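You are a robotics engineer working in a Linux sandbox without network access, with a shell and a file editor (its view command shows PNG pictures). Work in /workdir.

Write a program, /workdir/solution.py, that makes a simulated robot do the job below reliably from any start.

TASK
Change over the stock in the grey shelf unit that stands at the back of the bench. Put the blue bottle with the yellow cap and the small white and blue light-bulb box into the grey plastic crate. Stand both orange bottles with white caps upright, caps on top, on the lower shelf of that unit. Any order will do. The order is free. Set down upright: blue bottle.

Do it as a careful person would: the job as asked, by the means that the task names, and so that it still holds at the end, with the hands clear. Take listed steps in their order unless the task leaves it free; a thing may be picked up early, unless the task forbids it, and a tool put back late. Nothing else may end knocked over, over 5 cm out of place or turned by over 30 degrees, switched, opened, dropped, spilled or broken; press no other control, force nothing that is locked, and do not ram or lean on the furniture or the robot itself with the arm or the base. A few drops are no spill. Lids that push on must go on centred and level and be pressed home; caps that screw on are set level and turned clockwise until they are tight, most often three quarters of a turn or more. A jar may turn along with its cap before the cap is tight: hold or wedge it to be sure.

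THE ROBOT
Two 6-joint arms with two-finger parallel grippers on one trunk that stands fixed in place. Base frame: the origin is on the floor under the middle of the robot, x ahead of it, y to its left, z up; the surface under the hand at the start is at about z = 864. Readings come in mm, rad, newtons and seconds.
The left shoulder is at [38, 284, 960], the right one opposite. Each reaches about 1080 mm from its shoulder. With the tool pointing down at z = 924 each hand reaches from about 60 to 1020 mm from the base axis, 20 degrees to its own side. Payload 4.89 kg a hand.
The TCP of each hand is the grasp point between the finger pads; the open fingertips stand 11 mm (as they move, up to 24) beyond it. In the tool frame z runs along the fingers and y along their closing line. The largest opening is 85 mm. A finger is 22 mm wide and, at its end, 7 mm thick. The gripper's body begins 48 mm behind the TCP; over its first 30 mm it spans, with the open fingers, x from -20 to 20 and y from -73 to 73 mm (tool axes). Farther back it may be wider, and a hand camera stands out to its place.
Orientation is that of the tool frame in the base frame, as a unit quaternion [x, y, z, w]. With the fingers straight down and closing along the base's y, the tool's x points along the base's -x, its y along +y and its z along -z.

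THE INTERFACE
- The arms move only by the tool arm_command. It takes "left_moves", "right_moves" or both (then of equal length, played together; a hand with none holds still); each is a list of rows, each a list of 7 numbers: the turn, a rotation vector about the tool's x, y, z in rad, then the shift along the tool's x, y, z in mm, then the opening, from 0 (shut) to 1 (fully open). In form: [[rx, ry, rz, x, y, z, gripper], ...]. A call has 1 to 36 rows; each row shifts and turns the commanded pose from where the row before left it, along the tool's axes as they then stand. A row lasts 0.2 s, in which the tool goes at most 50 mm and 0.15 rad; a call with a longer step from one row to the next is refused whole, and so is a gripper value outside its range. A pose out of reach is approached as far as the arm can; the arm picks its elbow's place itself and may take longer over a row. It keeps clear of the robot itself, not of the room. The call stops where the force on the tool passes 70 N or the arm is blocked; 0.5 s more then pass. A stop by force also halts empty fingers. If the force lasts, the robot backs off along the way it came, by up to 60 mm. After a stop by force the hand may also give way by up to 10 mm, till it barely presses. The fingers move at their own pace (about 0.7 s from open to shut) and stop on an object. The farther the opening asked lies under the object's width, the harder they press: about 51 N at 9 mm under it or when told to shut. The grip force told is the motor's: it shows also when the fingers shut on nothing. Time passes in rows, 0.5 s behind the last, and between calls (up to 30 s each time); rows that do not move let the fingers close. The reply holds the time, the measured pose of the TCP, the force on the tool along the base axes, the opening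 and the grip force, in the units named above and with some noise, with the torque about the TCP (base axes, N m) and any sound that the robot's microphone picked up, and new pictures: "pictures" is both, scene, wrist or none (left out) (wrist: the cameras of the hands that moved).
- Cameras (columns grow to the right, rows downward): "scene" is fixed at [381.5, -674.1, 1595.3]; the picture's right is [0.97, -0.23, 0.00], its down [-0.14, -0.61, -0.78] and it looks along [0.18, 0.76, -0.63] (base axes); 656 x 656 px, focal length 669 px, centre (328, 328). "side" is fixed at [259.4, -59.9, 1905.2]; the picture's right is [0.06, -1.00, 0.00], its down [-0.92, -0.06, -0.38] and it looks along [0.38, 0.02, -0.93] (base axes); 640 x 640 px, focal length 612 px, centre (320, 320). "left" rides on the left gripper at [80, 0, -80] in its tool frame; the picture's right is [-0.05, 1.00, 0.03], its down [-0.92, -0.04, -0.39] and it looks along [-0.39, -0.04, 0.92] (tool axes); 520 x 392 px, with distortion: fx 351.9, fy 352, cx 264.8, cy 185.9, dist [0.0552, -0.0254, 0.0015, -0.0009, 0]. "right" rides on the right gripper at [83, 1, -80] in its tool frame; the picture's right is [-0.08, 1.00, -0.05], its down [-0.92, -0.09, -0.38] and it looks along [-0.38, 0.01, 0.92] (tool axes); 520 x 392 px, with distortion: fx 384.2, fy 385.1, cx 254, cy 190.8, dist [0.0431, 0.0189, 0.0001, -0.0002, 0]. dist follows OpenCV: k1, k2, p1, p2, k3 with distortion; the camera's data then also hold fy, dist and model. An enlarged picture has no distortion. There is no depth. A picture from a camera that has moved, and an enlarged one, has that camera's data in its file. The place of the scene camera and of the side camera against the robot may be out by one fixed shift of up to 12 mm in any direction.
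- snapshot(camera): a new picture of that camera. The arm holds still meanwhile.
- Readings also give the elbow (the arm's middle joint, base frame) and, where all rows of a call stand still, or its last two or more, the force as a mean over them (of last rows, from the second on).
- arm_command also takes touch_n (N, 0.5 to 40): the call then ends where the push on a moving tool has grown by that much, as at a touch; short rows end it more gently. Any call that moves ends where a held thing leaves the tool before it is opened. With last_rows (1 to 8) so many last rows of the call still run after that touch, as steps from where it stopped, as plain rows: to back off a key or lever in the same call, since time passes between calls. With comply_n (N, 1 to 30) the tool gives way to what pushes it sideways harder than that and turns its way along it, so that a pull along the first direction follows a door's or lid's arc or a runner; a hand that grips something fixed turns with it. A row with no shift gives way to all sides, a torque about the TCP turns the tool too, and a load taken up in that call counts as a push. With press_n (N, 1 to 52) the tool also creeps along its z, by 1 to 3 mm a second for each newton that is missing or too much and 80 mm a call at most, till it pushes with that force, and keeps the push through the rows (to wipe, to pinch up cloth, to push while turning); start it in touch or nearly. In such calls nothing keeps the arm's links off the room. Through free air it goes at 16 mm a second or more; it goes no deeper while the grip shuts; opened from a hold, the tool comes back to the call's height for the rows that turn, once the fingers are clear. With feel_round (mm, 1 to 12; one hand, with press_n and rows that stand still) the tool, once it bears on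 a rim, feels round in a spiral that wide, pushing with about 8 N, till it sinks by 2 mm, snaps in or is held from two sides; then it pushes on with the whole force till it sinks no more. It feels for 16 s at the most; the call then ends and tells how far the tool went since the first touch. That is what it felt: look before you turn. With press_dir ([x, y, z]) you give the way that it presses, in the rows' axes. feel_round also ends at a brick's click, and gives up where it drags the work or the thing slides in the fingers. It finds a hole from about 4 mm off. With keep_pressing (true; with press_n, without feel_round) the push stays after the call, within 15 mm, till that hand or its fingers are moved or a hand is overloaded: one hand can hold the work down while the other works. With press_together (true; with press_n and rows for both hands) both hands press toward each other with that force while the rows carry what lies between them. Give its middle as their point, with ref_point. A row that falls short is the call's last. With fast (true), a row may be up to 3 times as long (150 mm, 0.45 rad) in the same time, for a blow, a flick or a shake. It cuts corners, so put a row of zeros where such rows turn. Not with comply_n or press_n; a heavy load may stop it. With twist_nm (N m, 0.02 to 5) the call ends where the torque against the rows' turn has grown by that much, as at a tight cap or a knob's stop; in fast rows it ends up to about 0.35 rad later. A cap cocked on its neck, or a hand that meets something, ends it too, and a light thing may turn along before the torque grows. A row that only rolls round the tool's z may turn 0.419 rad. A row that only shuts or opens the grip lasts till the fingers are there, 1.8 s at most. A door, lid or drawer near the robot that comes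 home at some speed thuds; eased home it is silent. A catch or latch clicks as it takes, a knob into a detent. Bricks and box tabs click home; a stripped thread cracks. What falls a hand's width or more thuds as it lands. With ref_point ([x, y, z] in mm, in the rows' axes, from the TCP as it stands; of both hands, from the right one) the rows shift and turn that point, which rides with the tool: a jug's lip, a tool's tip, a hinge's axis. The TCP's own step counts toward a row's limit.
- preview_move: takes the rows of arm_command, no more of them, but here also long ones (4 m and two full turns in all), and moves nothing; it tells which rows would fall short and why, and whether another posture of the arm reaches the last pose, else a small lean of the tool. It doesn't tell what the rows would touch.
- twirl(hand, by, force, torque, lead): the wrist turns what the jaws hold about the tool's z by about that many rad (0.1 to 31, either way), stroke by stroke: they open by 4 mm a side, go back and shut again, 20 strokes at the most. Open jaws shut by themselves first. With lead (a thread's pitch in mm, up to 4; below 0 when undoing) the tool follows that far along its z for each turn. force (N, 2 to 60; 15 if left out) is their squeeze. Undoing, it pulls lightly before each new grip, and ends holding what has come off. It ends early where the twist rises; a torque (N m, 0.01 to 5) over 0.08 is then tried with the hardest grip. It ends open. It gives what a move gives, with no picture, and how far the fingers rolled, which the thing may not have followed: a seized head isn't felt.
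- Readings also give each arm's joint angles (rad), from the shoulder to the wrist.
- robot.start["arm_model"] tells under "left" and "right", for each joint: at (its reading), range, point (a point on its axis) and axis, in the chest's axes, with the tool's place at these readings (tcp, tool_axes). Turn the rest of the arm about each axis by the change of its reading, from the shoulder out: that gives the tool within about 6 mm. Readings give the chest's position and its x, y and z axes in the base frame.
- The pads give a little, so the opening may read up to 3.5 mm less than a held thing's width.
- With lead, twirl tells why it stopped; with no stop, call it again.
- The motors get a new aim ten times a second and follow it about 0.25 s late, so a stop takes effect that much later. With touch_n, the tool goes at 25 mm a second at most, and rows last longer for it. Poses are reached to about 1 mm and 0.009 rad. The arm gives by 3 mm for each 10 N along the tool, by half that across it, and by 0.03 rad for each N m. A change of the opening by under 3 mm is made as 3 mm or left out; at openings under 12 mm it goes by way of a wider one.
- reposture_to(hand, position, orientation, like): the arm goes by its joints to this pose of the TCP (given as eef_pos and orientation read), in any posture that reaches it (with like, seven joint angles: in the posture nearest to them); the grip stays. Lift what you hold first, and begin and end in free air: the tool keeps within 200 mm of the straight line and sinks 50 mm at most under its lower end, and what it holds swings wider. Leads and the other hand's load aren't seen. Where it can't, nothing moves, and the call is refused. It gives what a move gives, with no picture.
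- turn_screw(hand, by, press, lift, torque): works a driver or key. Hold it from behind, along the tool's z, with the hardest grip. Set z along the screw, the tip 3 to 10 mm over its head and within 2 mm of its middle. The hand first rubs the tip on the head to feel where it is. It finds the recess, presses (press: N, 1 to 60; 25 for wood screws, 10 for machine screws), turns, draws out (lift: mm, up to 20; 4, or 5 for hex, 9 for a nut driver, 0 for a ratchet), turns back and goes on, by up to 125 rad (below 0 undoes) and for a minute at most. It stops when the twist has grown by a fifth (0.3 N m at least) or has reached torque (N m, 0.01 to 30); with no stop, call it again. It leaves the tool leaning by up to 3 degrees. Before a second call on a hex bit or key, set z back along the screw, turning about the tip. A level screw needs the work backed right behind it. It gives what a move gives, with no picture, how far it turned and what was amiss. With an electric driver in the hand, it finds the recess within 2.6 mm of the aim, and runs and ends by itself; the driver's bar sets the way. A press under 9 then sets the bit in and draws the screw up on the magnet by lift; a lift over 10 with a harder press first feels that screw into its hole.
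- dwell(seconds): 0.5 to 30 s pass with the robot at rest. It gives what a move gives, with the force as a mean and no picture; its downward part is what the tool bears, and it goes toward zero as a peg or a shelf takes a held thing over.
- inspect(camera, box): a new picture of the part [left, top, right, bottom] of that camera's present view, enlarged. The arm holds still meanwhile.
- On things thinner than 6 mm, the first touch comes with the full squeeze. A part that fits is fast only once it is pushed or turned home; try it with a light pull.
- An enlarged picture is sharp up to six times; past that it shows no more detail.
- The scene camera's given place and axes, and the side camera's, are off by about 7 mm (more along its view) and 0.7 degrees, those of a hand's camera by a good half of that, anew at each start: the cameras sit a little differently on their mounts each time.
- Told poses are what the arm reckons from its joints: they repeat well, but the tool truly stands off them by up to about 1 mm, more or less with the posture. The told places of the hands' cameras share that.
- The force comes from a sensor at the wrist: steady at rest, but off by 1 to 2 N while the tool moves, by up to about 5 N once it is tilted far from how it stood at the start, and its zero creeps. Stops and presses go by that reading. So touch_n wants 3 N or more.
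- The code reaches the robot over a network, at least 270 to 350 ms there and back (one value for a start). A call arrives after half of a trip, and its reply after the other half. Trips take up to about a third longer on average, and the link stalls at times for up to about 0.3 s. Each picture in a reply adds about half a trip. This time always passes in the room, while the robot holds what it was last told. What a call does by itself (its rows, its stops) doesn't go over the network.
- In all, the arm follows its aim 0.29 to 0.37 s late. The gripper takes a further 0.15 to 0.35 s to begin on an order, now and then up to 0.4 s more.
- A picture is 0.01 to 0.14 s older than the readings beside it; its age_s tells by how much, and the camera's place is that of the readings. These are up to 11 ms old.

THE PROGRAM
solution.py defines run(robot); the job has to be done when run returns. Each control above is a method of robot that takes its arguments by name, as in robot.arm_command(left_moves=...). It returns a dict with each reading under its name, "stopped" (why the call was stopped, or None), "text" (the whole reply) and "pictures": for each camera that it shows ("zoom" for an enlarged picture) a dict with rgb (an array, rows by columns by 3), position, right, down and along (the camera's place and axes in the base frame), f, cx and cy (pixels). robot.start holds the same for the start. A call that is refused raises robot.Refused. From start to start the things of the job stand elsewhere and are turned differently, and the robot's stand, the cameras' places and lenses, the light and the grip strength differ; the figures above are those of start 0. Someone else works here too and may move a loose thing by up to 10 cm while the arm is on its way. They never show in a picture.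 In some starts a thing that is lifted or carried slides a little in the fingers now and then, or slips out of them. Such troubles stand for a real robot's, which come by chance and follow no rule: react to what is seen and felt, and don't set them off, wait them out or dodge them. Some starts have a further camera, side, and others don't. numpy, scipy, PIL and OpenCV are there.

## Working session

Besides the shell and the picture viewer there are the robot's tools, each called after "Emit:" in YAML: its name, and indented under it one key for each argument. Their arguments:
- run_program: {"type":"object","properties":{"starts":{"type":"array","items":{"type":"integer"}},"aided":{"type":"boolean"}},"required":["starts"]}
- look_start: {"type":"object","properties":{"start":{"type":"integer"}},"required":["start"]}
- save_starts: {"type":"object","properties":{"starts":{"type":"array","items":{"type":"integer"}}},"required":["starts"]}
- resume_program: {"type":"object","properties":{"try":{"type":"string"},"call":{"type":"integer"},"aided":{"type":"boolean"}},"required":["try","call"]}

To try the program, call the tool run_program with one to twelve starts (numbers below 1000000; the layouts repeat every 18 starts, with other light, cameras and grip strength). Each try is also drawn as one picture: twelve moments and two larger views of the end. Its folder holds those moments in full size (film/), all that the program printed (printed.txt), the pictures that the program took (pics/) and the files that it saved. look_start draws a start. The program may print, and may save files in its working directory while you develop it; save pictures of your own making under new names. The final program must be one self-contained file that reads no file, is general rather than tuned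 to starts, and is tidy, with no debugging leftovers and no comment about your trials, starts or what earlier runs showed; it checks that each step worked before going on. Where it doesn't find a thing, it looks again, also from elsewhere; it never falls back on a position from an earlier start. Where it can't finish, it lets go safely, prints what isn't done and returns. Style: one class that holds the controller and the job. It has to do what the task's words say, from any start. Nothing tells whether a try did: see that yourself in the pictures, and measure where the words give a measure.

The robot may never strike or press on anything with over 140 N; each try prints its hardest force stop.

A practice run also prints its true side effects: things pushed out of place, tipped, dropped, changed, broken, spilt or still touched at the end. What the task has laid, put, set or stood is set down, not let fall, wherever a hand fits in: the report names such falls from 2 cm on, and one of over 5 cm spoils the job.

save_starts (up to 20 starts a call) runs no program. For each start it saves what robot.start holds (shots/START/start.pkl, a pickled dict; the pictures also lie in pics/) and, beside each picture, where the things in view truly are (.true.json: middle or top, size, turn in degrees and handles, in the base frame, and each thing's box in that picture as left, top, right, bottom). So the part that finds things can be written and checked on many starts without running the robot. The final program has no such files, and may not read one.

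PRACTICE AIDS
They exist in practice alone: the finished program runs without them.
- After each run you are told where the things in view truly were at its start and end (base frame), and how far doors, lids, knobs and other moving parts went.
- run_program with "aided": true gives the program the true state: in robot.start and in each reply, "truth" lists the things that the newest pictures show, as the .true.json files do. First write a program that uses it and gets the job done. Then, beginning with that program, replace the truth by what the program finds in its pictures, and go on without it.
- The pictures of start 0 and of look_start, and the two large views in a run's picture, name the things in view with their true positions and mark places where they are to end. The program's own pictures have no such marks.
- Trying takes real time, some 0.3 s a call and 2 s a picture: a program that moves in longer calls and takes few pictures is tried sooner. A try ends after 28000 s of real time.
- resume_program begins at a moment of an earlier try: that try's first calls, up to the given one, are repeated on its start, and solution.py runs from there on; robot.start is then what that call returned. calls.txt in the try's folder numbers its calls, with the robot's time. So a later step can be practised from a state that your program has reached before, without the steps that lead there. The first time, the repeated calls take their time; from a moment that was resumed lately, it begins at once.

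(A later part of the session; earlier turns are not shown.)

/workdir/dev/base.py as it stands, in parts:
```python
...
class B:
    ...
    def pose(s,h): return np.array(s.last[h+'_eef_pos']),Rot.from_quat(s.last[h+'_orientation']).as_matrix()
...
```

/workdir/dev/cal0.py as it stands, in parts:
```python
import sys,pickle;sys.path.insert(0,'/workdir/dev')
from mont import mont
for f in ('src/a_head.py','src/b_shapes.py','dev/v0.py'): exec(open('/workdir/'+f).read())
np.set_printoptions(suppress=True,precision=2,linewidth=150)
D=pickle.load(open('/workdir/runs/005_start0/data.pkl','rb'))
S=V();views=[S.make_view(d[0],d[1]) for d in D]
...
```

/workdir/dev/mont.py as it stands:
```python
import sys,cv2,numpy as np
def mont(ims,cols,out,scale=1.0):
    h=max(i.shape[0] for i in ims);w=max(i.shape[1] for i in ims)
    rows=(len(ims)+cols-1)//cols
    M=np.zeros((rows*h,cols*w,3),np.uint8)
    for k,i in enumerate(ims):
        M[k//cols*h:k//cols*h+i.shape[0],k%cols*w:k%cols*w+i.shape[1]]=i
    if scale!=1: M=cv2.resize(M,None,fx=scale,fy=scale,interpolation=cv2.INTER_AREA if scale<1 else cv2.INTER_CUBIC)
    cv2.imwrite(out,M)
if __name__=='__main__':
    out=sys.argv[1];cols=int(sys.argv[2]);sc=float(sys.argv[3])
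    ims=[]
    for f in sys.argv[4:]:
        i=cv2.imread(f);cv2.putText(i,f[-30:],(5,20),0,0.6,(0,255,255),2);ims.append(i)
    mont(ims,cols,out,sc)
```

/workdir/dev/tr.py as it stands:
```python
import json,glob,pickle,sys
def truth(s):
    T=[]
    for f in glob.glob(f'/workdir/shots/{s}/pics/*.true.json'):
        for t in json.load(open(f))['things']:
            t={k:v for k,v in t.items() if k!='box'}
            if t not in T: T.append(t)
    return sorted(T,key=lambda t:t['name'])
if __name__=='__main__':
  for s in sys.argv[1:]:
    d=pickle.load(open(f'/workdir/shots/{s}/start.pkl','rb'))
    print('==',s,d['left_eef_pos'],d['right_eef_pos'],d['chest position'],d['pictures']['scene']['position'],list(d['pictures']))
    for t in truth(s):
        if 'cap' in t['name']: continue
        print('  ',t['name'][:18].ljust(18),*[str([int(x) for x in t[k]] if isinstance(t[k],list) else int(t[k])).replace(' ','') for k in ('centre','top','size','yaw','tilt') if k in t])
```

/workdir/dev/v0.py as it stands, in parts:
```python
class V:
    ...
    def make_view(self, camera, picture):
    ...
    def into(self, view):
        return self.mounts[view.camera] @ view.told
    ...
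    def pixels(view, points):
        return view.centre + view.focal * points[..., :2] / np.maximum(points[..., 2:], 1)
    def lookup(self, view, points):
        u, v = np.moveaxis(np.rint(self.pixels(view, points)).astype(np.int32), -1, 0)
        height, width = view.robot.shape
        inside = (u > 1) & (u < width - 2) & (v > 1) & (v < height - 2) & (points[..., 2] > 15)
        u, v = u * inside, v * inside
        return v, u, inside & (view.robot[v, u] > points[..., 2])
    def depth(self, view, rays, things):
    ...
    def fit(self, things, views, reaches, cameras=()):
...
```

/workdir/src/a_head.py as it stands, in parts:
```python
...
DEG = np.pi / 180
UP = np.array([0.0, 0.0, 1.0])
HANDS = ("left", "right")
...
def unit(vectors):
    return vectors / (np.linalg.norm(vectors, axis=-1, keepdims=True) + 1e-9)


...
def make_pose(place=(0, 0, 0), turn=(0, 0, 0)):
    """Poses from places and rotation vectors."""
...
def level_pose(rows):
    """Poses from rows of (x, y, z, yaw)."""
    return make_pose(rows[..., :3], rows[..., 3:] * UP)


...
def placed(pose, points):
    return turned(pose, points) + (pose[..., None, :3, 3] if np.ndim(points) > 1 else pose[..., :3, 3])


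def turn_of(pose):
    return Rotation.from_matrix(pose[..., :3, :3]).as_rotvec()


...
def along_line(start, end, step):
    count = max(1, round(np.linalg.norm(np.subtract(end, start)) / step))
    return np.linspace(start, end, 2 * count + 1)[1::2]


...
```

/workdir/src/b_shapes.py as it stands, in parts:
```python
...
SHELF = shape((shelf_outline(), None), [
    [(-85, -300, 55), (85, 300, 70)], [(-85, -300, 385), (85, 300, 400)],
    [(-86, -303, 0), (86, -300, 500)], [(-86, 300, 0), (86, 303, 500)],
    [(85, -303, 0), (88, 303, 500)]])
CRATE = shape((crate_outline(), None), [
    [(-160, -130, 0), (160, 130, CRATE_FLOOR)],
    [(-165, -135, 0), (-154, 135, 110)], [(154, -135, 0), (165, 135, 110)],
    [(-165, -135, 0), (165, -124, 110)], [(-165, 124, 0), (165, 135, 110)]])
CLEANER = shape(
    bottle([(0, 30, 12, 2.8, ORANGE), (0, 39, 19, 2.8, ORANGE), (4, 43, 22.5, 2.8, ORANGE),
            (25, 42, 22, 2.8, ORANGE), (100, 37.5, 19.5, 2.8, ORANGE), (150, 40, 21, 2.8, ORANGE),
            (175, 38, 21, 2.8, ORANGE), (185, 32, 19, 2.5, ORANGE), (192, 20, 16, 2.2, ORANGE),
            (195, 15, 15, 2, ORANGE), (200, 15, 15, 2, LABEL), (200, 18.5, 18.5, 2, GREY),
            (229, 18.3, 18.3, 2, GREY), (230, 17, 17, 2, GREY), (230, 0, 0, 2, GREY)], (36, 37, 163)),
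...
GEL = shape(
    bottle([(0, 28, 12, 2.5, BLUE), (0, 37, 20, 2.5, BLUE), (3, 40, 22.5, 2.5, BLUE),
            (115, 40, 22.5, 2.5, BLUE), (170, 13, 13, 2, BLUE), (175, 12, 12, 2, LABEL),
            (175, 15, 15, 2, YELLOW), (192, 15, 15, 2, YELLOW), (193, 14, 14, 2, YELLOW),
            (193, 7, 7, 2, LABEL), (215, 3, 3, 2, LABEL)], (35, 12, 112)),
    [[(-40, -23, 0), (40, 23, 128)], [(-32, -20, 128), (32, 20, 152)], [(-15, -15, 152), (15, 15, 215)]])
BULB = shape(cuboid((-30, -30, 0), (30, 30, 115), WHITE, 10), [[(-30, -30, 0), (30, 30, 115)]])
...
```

```bash
cd /workdir && python3 dev/tr.py 0 12 && cat start0/pics/000_scene.json && ls start0/pics shots/0/pics && cat shots/0/pics/*scene*.true.json
```

```text
== 0 [520.9, 208.2, 1198.8] [373.0, -105.5, 1274.1] [-0.1, -0.0, 960.0] [ 381.5 -674.1 1595.3] ['scene', 'right', 'left', 'side']
   bathroom cleaner b [502,36,899] [86,45,226] -74 90
   bathroom cleaner b [479,-321,977] [86,45,226] -89 0
   battery box        [362,-328,884] [95,52,40] -87 0
   boxed bulb         [843,-43,992] [60,60,115] -17 0
   grey tote          [487,86,919] [330,270,110] 16 0
   lower display shel [864,125,934] [580,150] -87
   toilet gel bottle  [886,128,1028] [80,45,188] 151 0
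   tote               [487,86,876] [292,232] 16
== 12 [134.1, 783.1, 1230.6] [381.9, 68.5, 1229.5] [0.0, -0.0, 960.1] [-1032.2  1030.3  2046.3] ['scene', 'right', 'left', 'side']
   bathroom cleaner b [451,716,899] [86,45,226] -73 90
   bathroom cleaner b [603,402,977] [86,45,226] -40 0
   boxed bulb         [765,866,992] [60,60,115] 180 0
   grey tote          [436,766,919] [330,270,110] 17 0
   lower display shel [643,992,934] [580,150] -43
   toilet gel bottle  [704,1017,1028] [80,45,188] -57 0
   tote               [436,766,876] [292,232] 17
{"position": [381.5, -674.1, 1595.3], "right": [0.9739, -0.2269, 0.0], "down": [-0.1433, -0.6149, -0.7755], "along": [0.176, 0.7553, -0.6314], "f": 668.8, "cx": 328.0, "cy": 328.0, "age_s": 0.023}shots/0/pics:
000_left.json
000_left.png
000_left.true.json
000_right.json
000_right.png
000_right.true.json
000_scene.json
000_scene.png
000_scene.true.json
000_side.json
000_side.png
000_side.true.json

start0/pics:
000_left.json
000_left.png
000_right.json
000_right.png
000_scene.json
000_scene.png
000_side.json
000_side.png
{"time_s": 0.0, "things": [{"name": "bathroom cleaner bottle", "centre": [502.0, 36.0, 899.0], "size": [86.0, 45.0, 226.0], "yaw": -74.0, "tilt": 90, "foot_top_z": [874.0, 924.0], "box": [212, 353, 348, 436]}, {"name": "lower display shelf", "top": [864.0, 125.0, 934.0], "size": [580.0, 150.0], "yaw": -87.0}, {"name": "boxed bulb", "centre": [843.0, -43.0, 992.0], "size": [60.0, 60.0, 115.0], "yaw": -17.0, "tilt": 0, "foot_top_z": [934.0, 1049.0], "box": [510, 293, 577, 385]}, {"name": "tote", "top": [487.0, 86.0, 876.0], "size": [292.0, 232.0], "yaw": 16.0}, {"name": "toilet gel bottle", "centre": [886.0, 128.0, 1028.0], "size": [80.0, 45.0, 188.0], "yaw": 151.0, "tilt": 0, "foot_top_z": [934.0, 1122.0], "box": [486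, 206, 549, 307]}, {"name": "bathroom cleaner bottle", "centre": [479.0, -321.0, 977.0], "size": [86.0, 45.0, 226.0], "yaw": -89.0, "tilt": 0, "foot_top_z": [864.0, 1090.0], "box": [312, 509, 367, 656]}, {"name": "bathroom cleaner cap", "centre": [479.0, -321.0, 1079.0], "size": [37.0, 37.0, 30.0], "yaw": -89.0, "tilt": 0, "foot_top_z": [1064.0, 1094.0], "box": [319, 487, 361, 541]}, {"name": "grey tote", "centre": [487.0, 86.0, 919.0], "size": [330.0, 270.0, 110.0], "yaw": 16.0, "tilt": 0, "foot_top_z": [864.0, 974.0], "handles": [[334.0, 41.0, 959.0], [641.0, 131.0, 959.0]], "box": [141, 257, 418, 475]}, {"name": "bathroom cleaner cap", "centre": [599.0, 64.0, 899.0], "size": [37.0, 37.0, 30.0], "yaw": -74.0, "tilt": 90, "foot_top_z": [880.0, 918.0], "box": [338, 350, 365, 367]}, {"name": "toilet gel cap", "centre": [886.0, 128.0, 1129.0], "size": [30.0, 30.0, 41.0], "yaw": 151.0, "tilt": 0, "foot_top_z": [1109.0, 1149.0], "box": [521, 179, 544, 209]}, {"name": "battery box", "centre": [362.0, -328.0, 884.0], "size": [95.0, 52.0, 40.0], "yaw": -87.0, "tilt": 0, "foot_top_z": [864.0, 904.0], "box": [198, 596, 256, 656]}]}
```

View /workdir/start0/pics/000_scene.png

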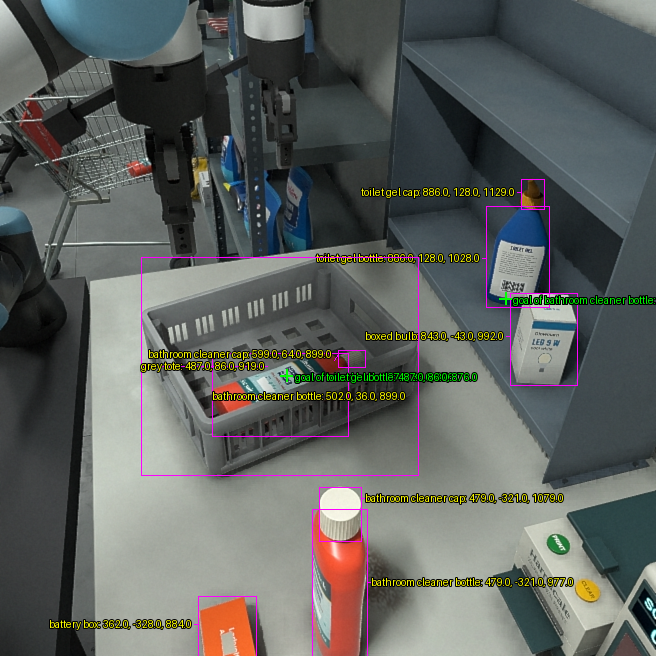

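View /workdir/pics/m1.png

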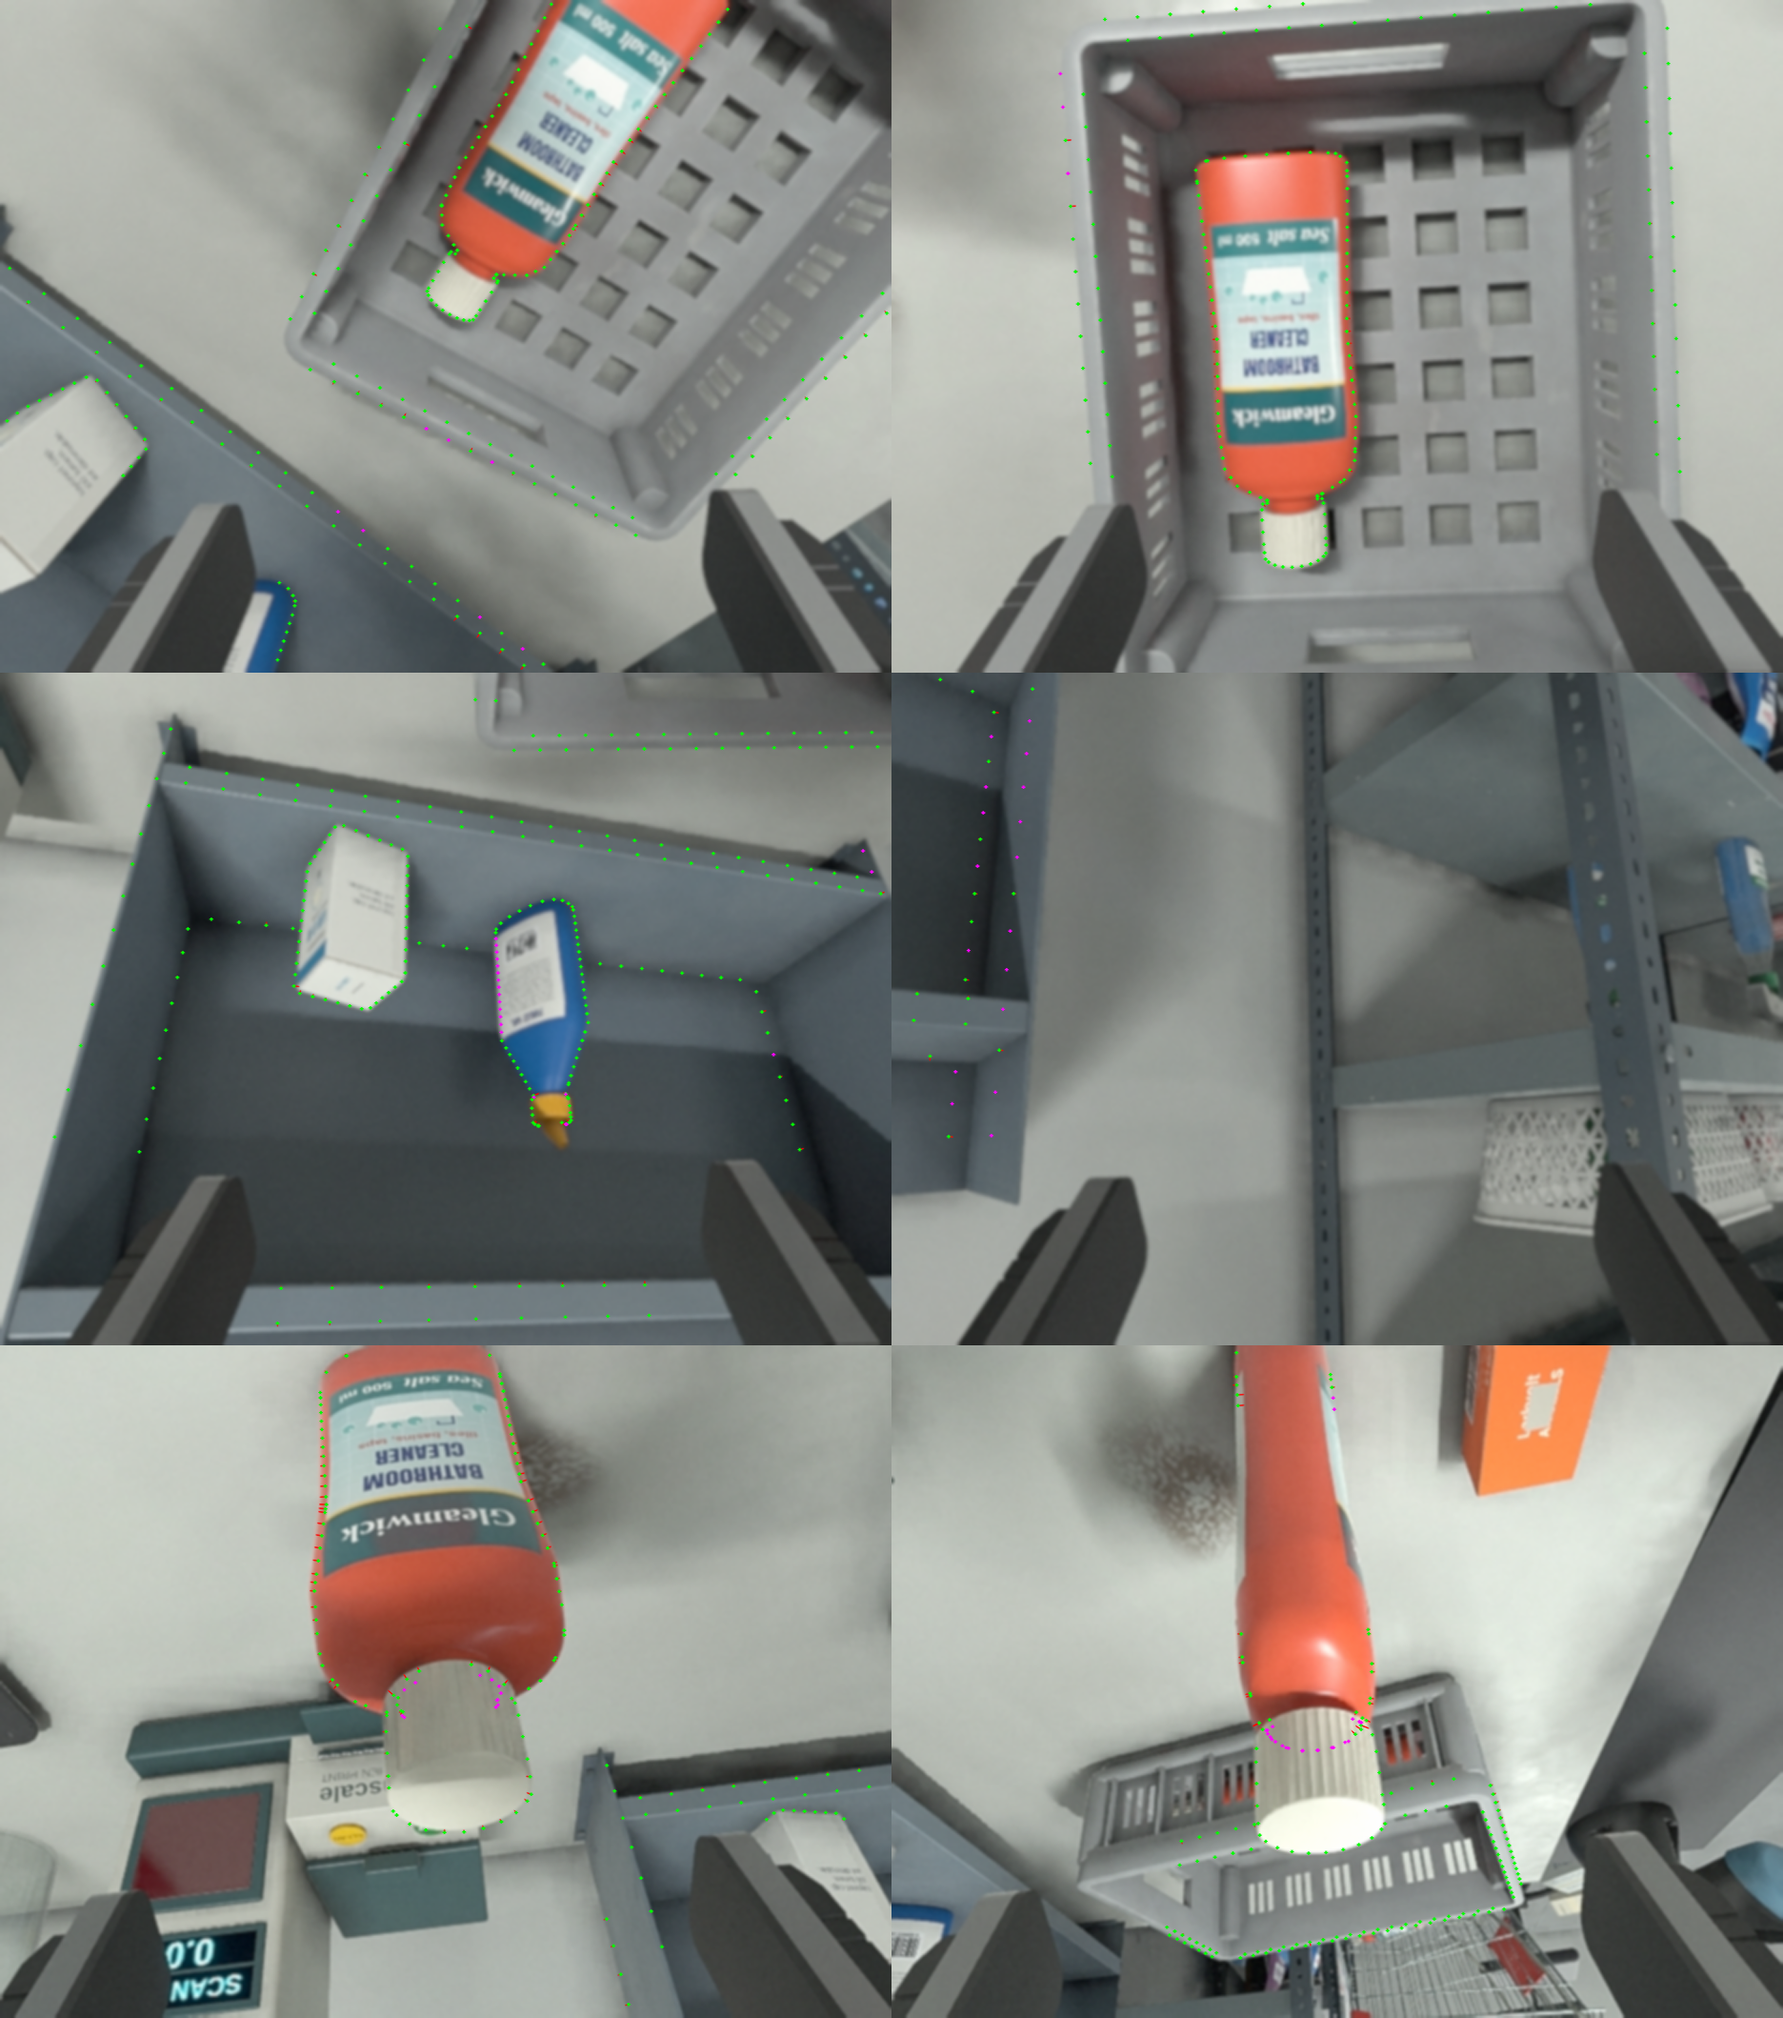

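```bash
cd /workdir && cat > dev/cal1.py <<'E'
import sys,pickle;sys.path.insert(0,'/workdir/dev')
from mont import mont
for f in ('src/a_head.py','src/b_shapes.py','dev/v0.py'): exec(open('/workdir/'+f).read())
np.set_printoptions(suppress=True,precision=2,linewidth=150)
D=pickle.load(open('/workdir/runs/005_start0/data.pkl','rb'))
S=V();views=[S.make_view(d[0],d[1]) for d in D]
T=lambda sh,p,sp=[.001,.001,.1,30,30,10]:SimpleNamespace(shape=sh,pose=p,spread=sp)
lp=lambda *a:level_pose(np.array([*a[:3],a[3]*DEG]))
tight=[.001,.001,.004,.3,.3,.3]
shelf=T(SHELF,lp(864,125,864,3));crate=T(CRATE,lp(487,86,864,16),tight);gel=T(GEL,lp(886,128,934,151),tight);bulb=T(BULB,lp(843,-43,934,-17),tight)
o1=T(CLEANER,lp(479,-321,864,-89),tight);o2=T(CLEANER,lp(502,36,899,-74)@make_pose(turn=(-np.pi/2,0,0))@make_pose((0,0,-113)),[.01,.01,.01,.3,.3,.3])
S.things=[shelf,crate,gel,bulb,o1,o2]
use=[views[i] for i in (1,3,7,8,9,12,13,14,15,17,18,19,20,21,22,23,24)]
S.fit([crate,bulb,gel,o1,o2],use,(25,15,8,5,3,3),['left','right','scene','side'])
for t in S.things: print(t.pose[:3,3],turn_of(t.pose)/DEG)
for c,m in S.mounts.items(): print(c,m[:3,3],turn_of(m)/DEG)
allv=views[:25]
def score(a,b):
    P=placed(shelf.pose,along_line(a,b,6));tot=0;n=0
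    for v in allv:
        X=placed(S.into(v),P);ok=S.lookup(v,X)[2]
        if not hasattr(v,'vis') : v.vis={}
        if key not in v.vis:
            ok[ok]=S.depth(v,X[ok]/X[ok,2:],S.things)>X[ok,2]-25; v.vis[key]=ok
        ok=v.vis[key]
        if ok.sum()<8: continue
        uv=S.pixels(v,X[ok]);d=unit(uv[-1]-uv[0]);nn=np.array([d[1],-d[0]])
        if not hasattr(v,'g'): v.g=v.rgb.mean(2)
        f=lambda q:cv2.remap(v.g,q[None].astype('f4'),None,cv2.INTER_LINEAR)[0]
        g=abs(f(uv+nn*.7)-f(uv-nn*.7));tot+=(g/(g+6)).sum();n+=len(g)
    return tot/max(n,1)
lines={'front L':((-86,303,90),(-86,303,490),(0,1)),'front R':((-86,-303,90),(-86,-303,490),(0,1)),'back L':((86,300,90),(86,300,380),(0,1)),'back R':((86,-300,90),(86,-300,380),(0,1)),
'low front':((-85,-280,64),(-85,280,64),(0,2)),'up front':((-85,-280,392),(-85,280,392),(0,2)),'low back':((85,-280,70),(85,280,70),(0,2)),'top back':((85,-280,500),(85,280,500),(0,2)),'top L':((-80,303,500),(80,303,500),(1,2)),'top R':((-80,-303,500),(80,-303,500),(1,2)),'low L':((-80,299,70),(80,299,70),(1,2)),'low R':((-80,-299,70),(80,-299,70),(1,2))}
ims=[]
for key,(a,b,ax) in lines.items():
    r=np.arange(-18,19,1.5);score(a,b);M=np.zeros((len(r),len(r)))
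    for i,u in enumerate(r):
        for j,w in enumerate(r):
            d=np.zeros(3);d[list(ax)]=u,w;M[i,j]=score(a+d,b+d)
    i,j=np.unravel_index(M.argmax(),M.shape);print(key,'xyz'[ax[0]],a[ax[0]]+r[i],'xyz'[ax[1]],a[ax[1]]+r[j],M.max().round(2))
    im=cv2.applyColorMap(cv2.resize((M/M.max()*255).astype('u1'),(300,300),interpolation=0),cv2.COLORMAP_JET);cv2.putText(im,key,(5,20),0,.6,(255,255,255),2);ims.append(im)
mont(ims,4,'/workdir/pics/m1.png')
E
python3 dev/cal1.py
```

```text
[864. 125. 864.] [0. 0. 3.]
[487.62  85.5  864.09] [ 0.02  0.04 16.31]
[886.57 128.15 934.47] [ -0.01   0.05 150.94]
[844.43 -43.11 934.46] [ -0.03   0.02 -16.86]
[ 479.13 -321.39  864.25] [  0.     0.01 -89.01]
[393.74   4.23 899.06] [-76.36  56.91 -57.61]
left [-3.2   2.25 -0.57] [-0.56  0.29 -0.36]
right [ -2.1   -3.87 -11.91] [ 0.35 -0.09  0.06]
scene [ 2.81 -4.24 -1.95] [-0.27 -0.57  0.46]
side [-1.61 -1.93 11.67] [0.48 0.16 0.2 ]
front L x -78.5 y 307.5 0.61
front R x -81.5 y -307.5 0.73
back L x 92.0 y 307.5 0.35
back R x 89.0 y -310.5 0.39
low front x -80.5 z 53.5 0.6
up front x -79.0 z 381.5 0.64
low back x 86.5 z 71.5 0.39
top back x 100.0 z 503.0 0.74
top L y 316.5 z 500.0 0.24
top R y -309.0 z 500.0 0.87
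low L y 308.0 z 68.5 0.46
low R y -317.0 z 52.0 0.36
```

View /workdir/pics/m1.png

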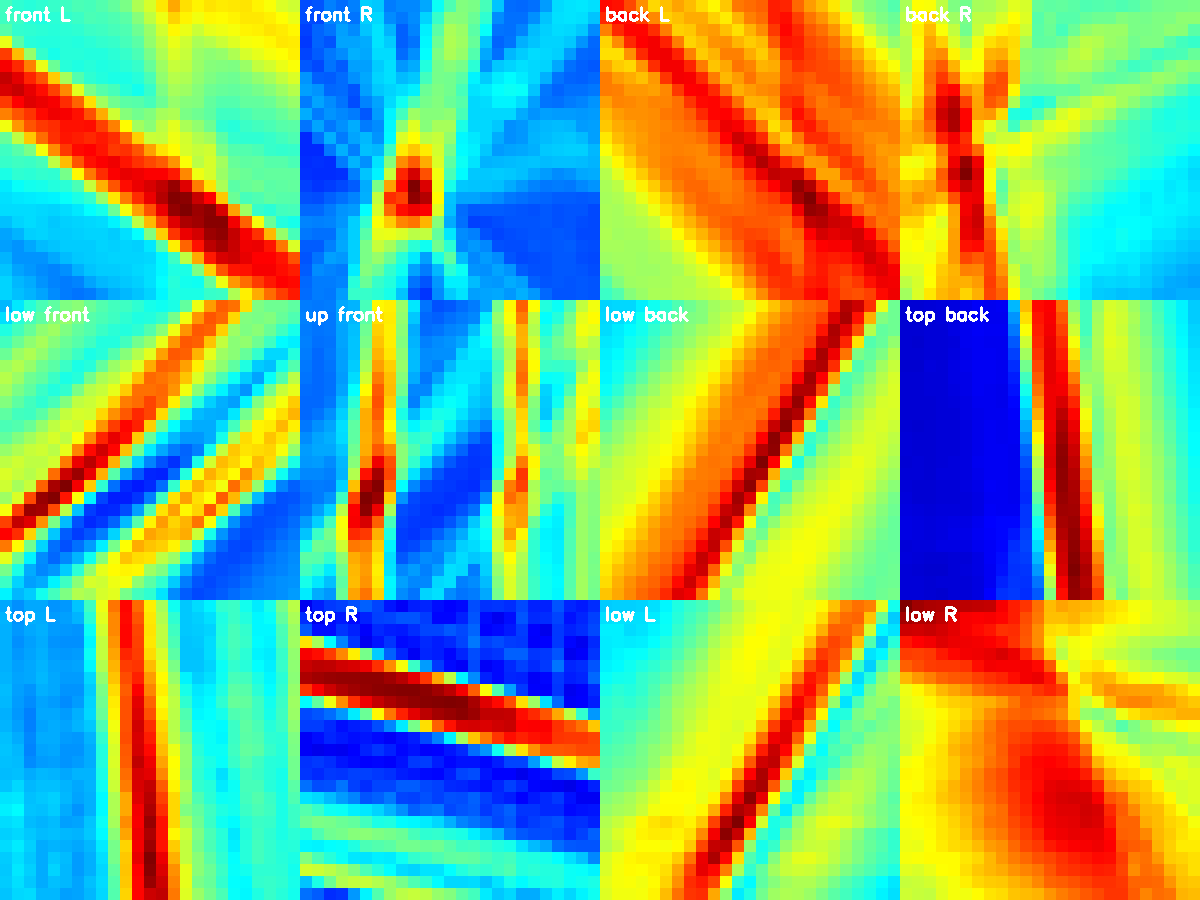

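```bash
cd /workdir && cat > dev/ik0.py <<'E'
import sys,pickle,glob
for f in ('src/a_head.py',): exec(open('/workdir/'+f).read())
np.set_printoptions(suppress=True,precision=3,linewidth=150)
d=pickle.load(open('shots/0/start.pkl','rb'))
print(d['arm_model']['right']);print(d['arm_model'].keys())
def ik(hand,pos,R):
    sgn=-1 if hand=='left' else 1
    x,y,z=R.T;W=pos-242*z-np.array([60,-sgn*420,960])
    psi=np.arctan2(W[1],W[0])-np.arcsin(sgn*134/np.hypot(*W[:2]))
    a=np.array([-np.sin(psi),np.cos(psi),0]);f=np.array([np.cos(psi),np.sin(psi),0])
    th=np.arctan2(-z@f,-z[2]);e=f*np.cos(th)-UP*np.sin(th);P=W-100*e
    u,v=P@f,P[2];q4=np.arccos((u*u+v*v-425**2-392**2)/(2*425*392));q2=np.arctan2(u,v)-np.arctan2(392*np.sin(q4),425+392*np.cos(q4))
    return np.array([sgn*psi,q2,0,q4,q2+q4-th,np.arccos(sgn*z@a),np.arctan2(sgn*e@y,-e@x)])
R=[pickle.load(open(f,'rb')) for f in glob.glob('shots/*/start.pkl')]
print('cam z',sorted(int(r['pictures']['scene']['position'][2]) for r in R)[:5],sorted(int(r['pictures']['side']['position'][2]) for r in R if 'side' in r['pictures'])[:5],sum('side' in r['pictures'] for r in R),len(R))
for h in HANDS: P=np.array([r[h+'_eef_pos'] for r in R]);print(h,P.min(0),P.max(0))
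R+=[x[2] for x in pickle.load(open('runs/005_start0/data.pkl','rb'))]
E=np.array([ik(h,np.array(r[h+'_eef_pos']),Rotation.from_quat(r[h+'_orientation']).as_matrix())-r[h+'_joint angles'] for r in R for h in HANDS])
print(abs(E).max(0))
E
python3 dev/ik0.py
```

```text
{'at': [0.47962, -0.10821, 0.0, 1.33116, 1.22348, 1.56905, 0.47944], 'range': [[-2.96706, 2.96706], [-1.65806, 1.95477], [0.0, 0.0], [0.03491, 2.86234], [-1.15192, 4.76475], [-2.96706, 2.96706], [-3.05433, 3.05433]], 'point': [[60.0, -420.0, 0.0], [-3.7, -297.6, 0.0], [-3.7, -297.6, 0.0], [16.0, -435.0, 422.5], [342.9, -264.9, 556.2], [284.3, -152.3, 556.2], [373.0, -105.9, 456.2]], 'axis': [[0.0, 0.0, 1.0], [-0.4615, 0.8871, 0.0], [0.0, 0.0, 0.0], [-0.4615, 0.8871, 0.0], [0.4615, -0.8871, 0.0], [-0.8871, -0.4615, -0.0007], [-0.0002, 0.0019, -1.0]], 'slides': [False, False, False, False, False, False, False], 'tcp': [373.0, -105.6, 314.2], 'tool_axes': [[-1.0, -0.0002, 0.0002], [-0.0002, 1.0, 0.0019], [-0.0002, 0.0019, -1.0]]}
dict_keys(['left', 'right'])
cam z [1238, 1378, 1441, 1519, 1523] [1287, 1295, 1607, 1641, 1717] 38 38
left [ 134.1  129.6 1186.8] [ 530.7  783.1 1325. ]
right [ 364.3 -290.  1157.5] [ 532.1   68.5 1312.1]
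[0.002 0.002 0.    0.003 0.003 0.003 0.002]
```

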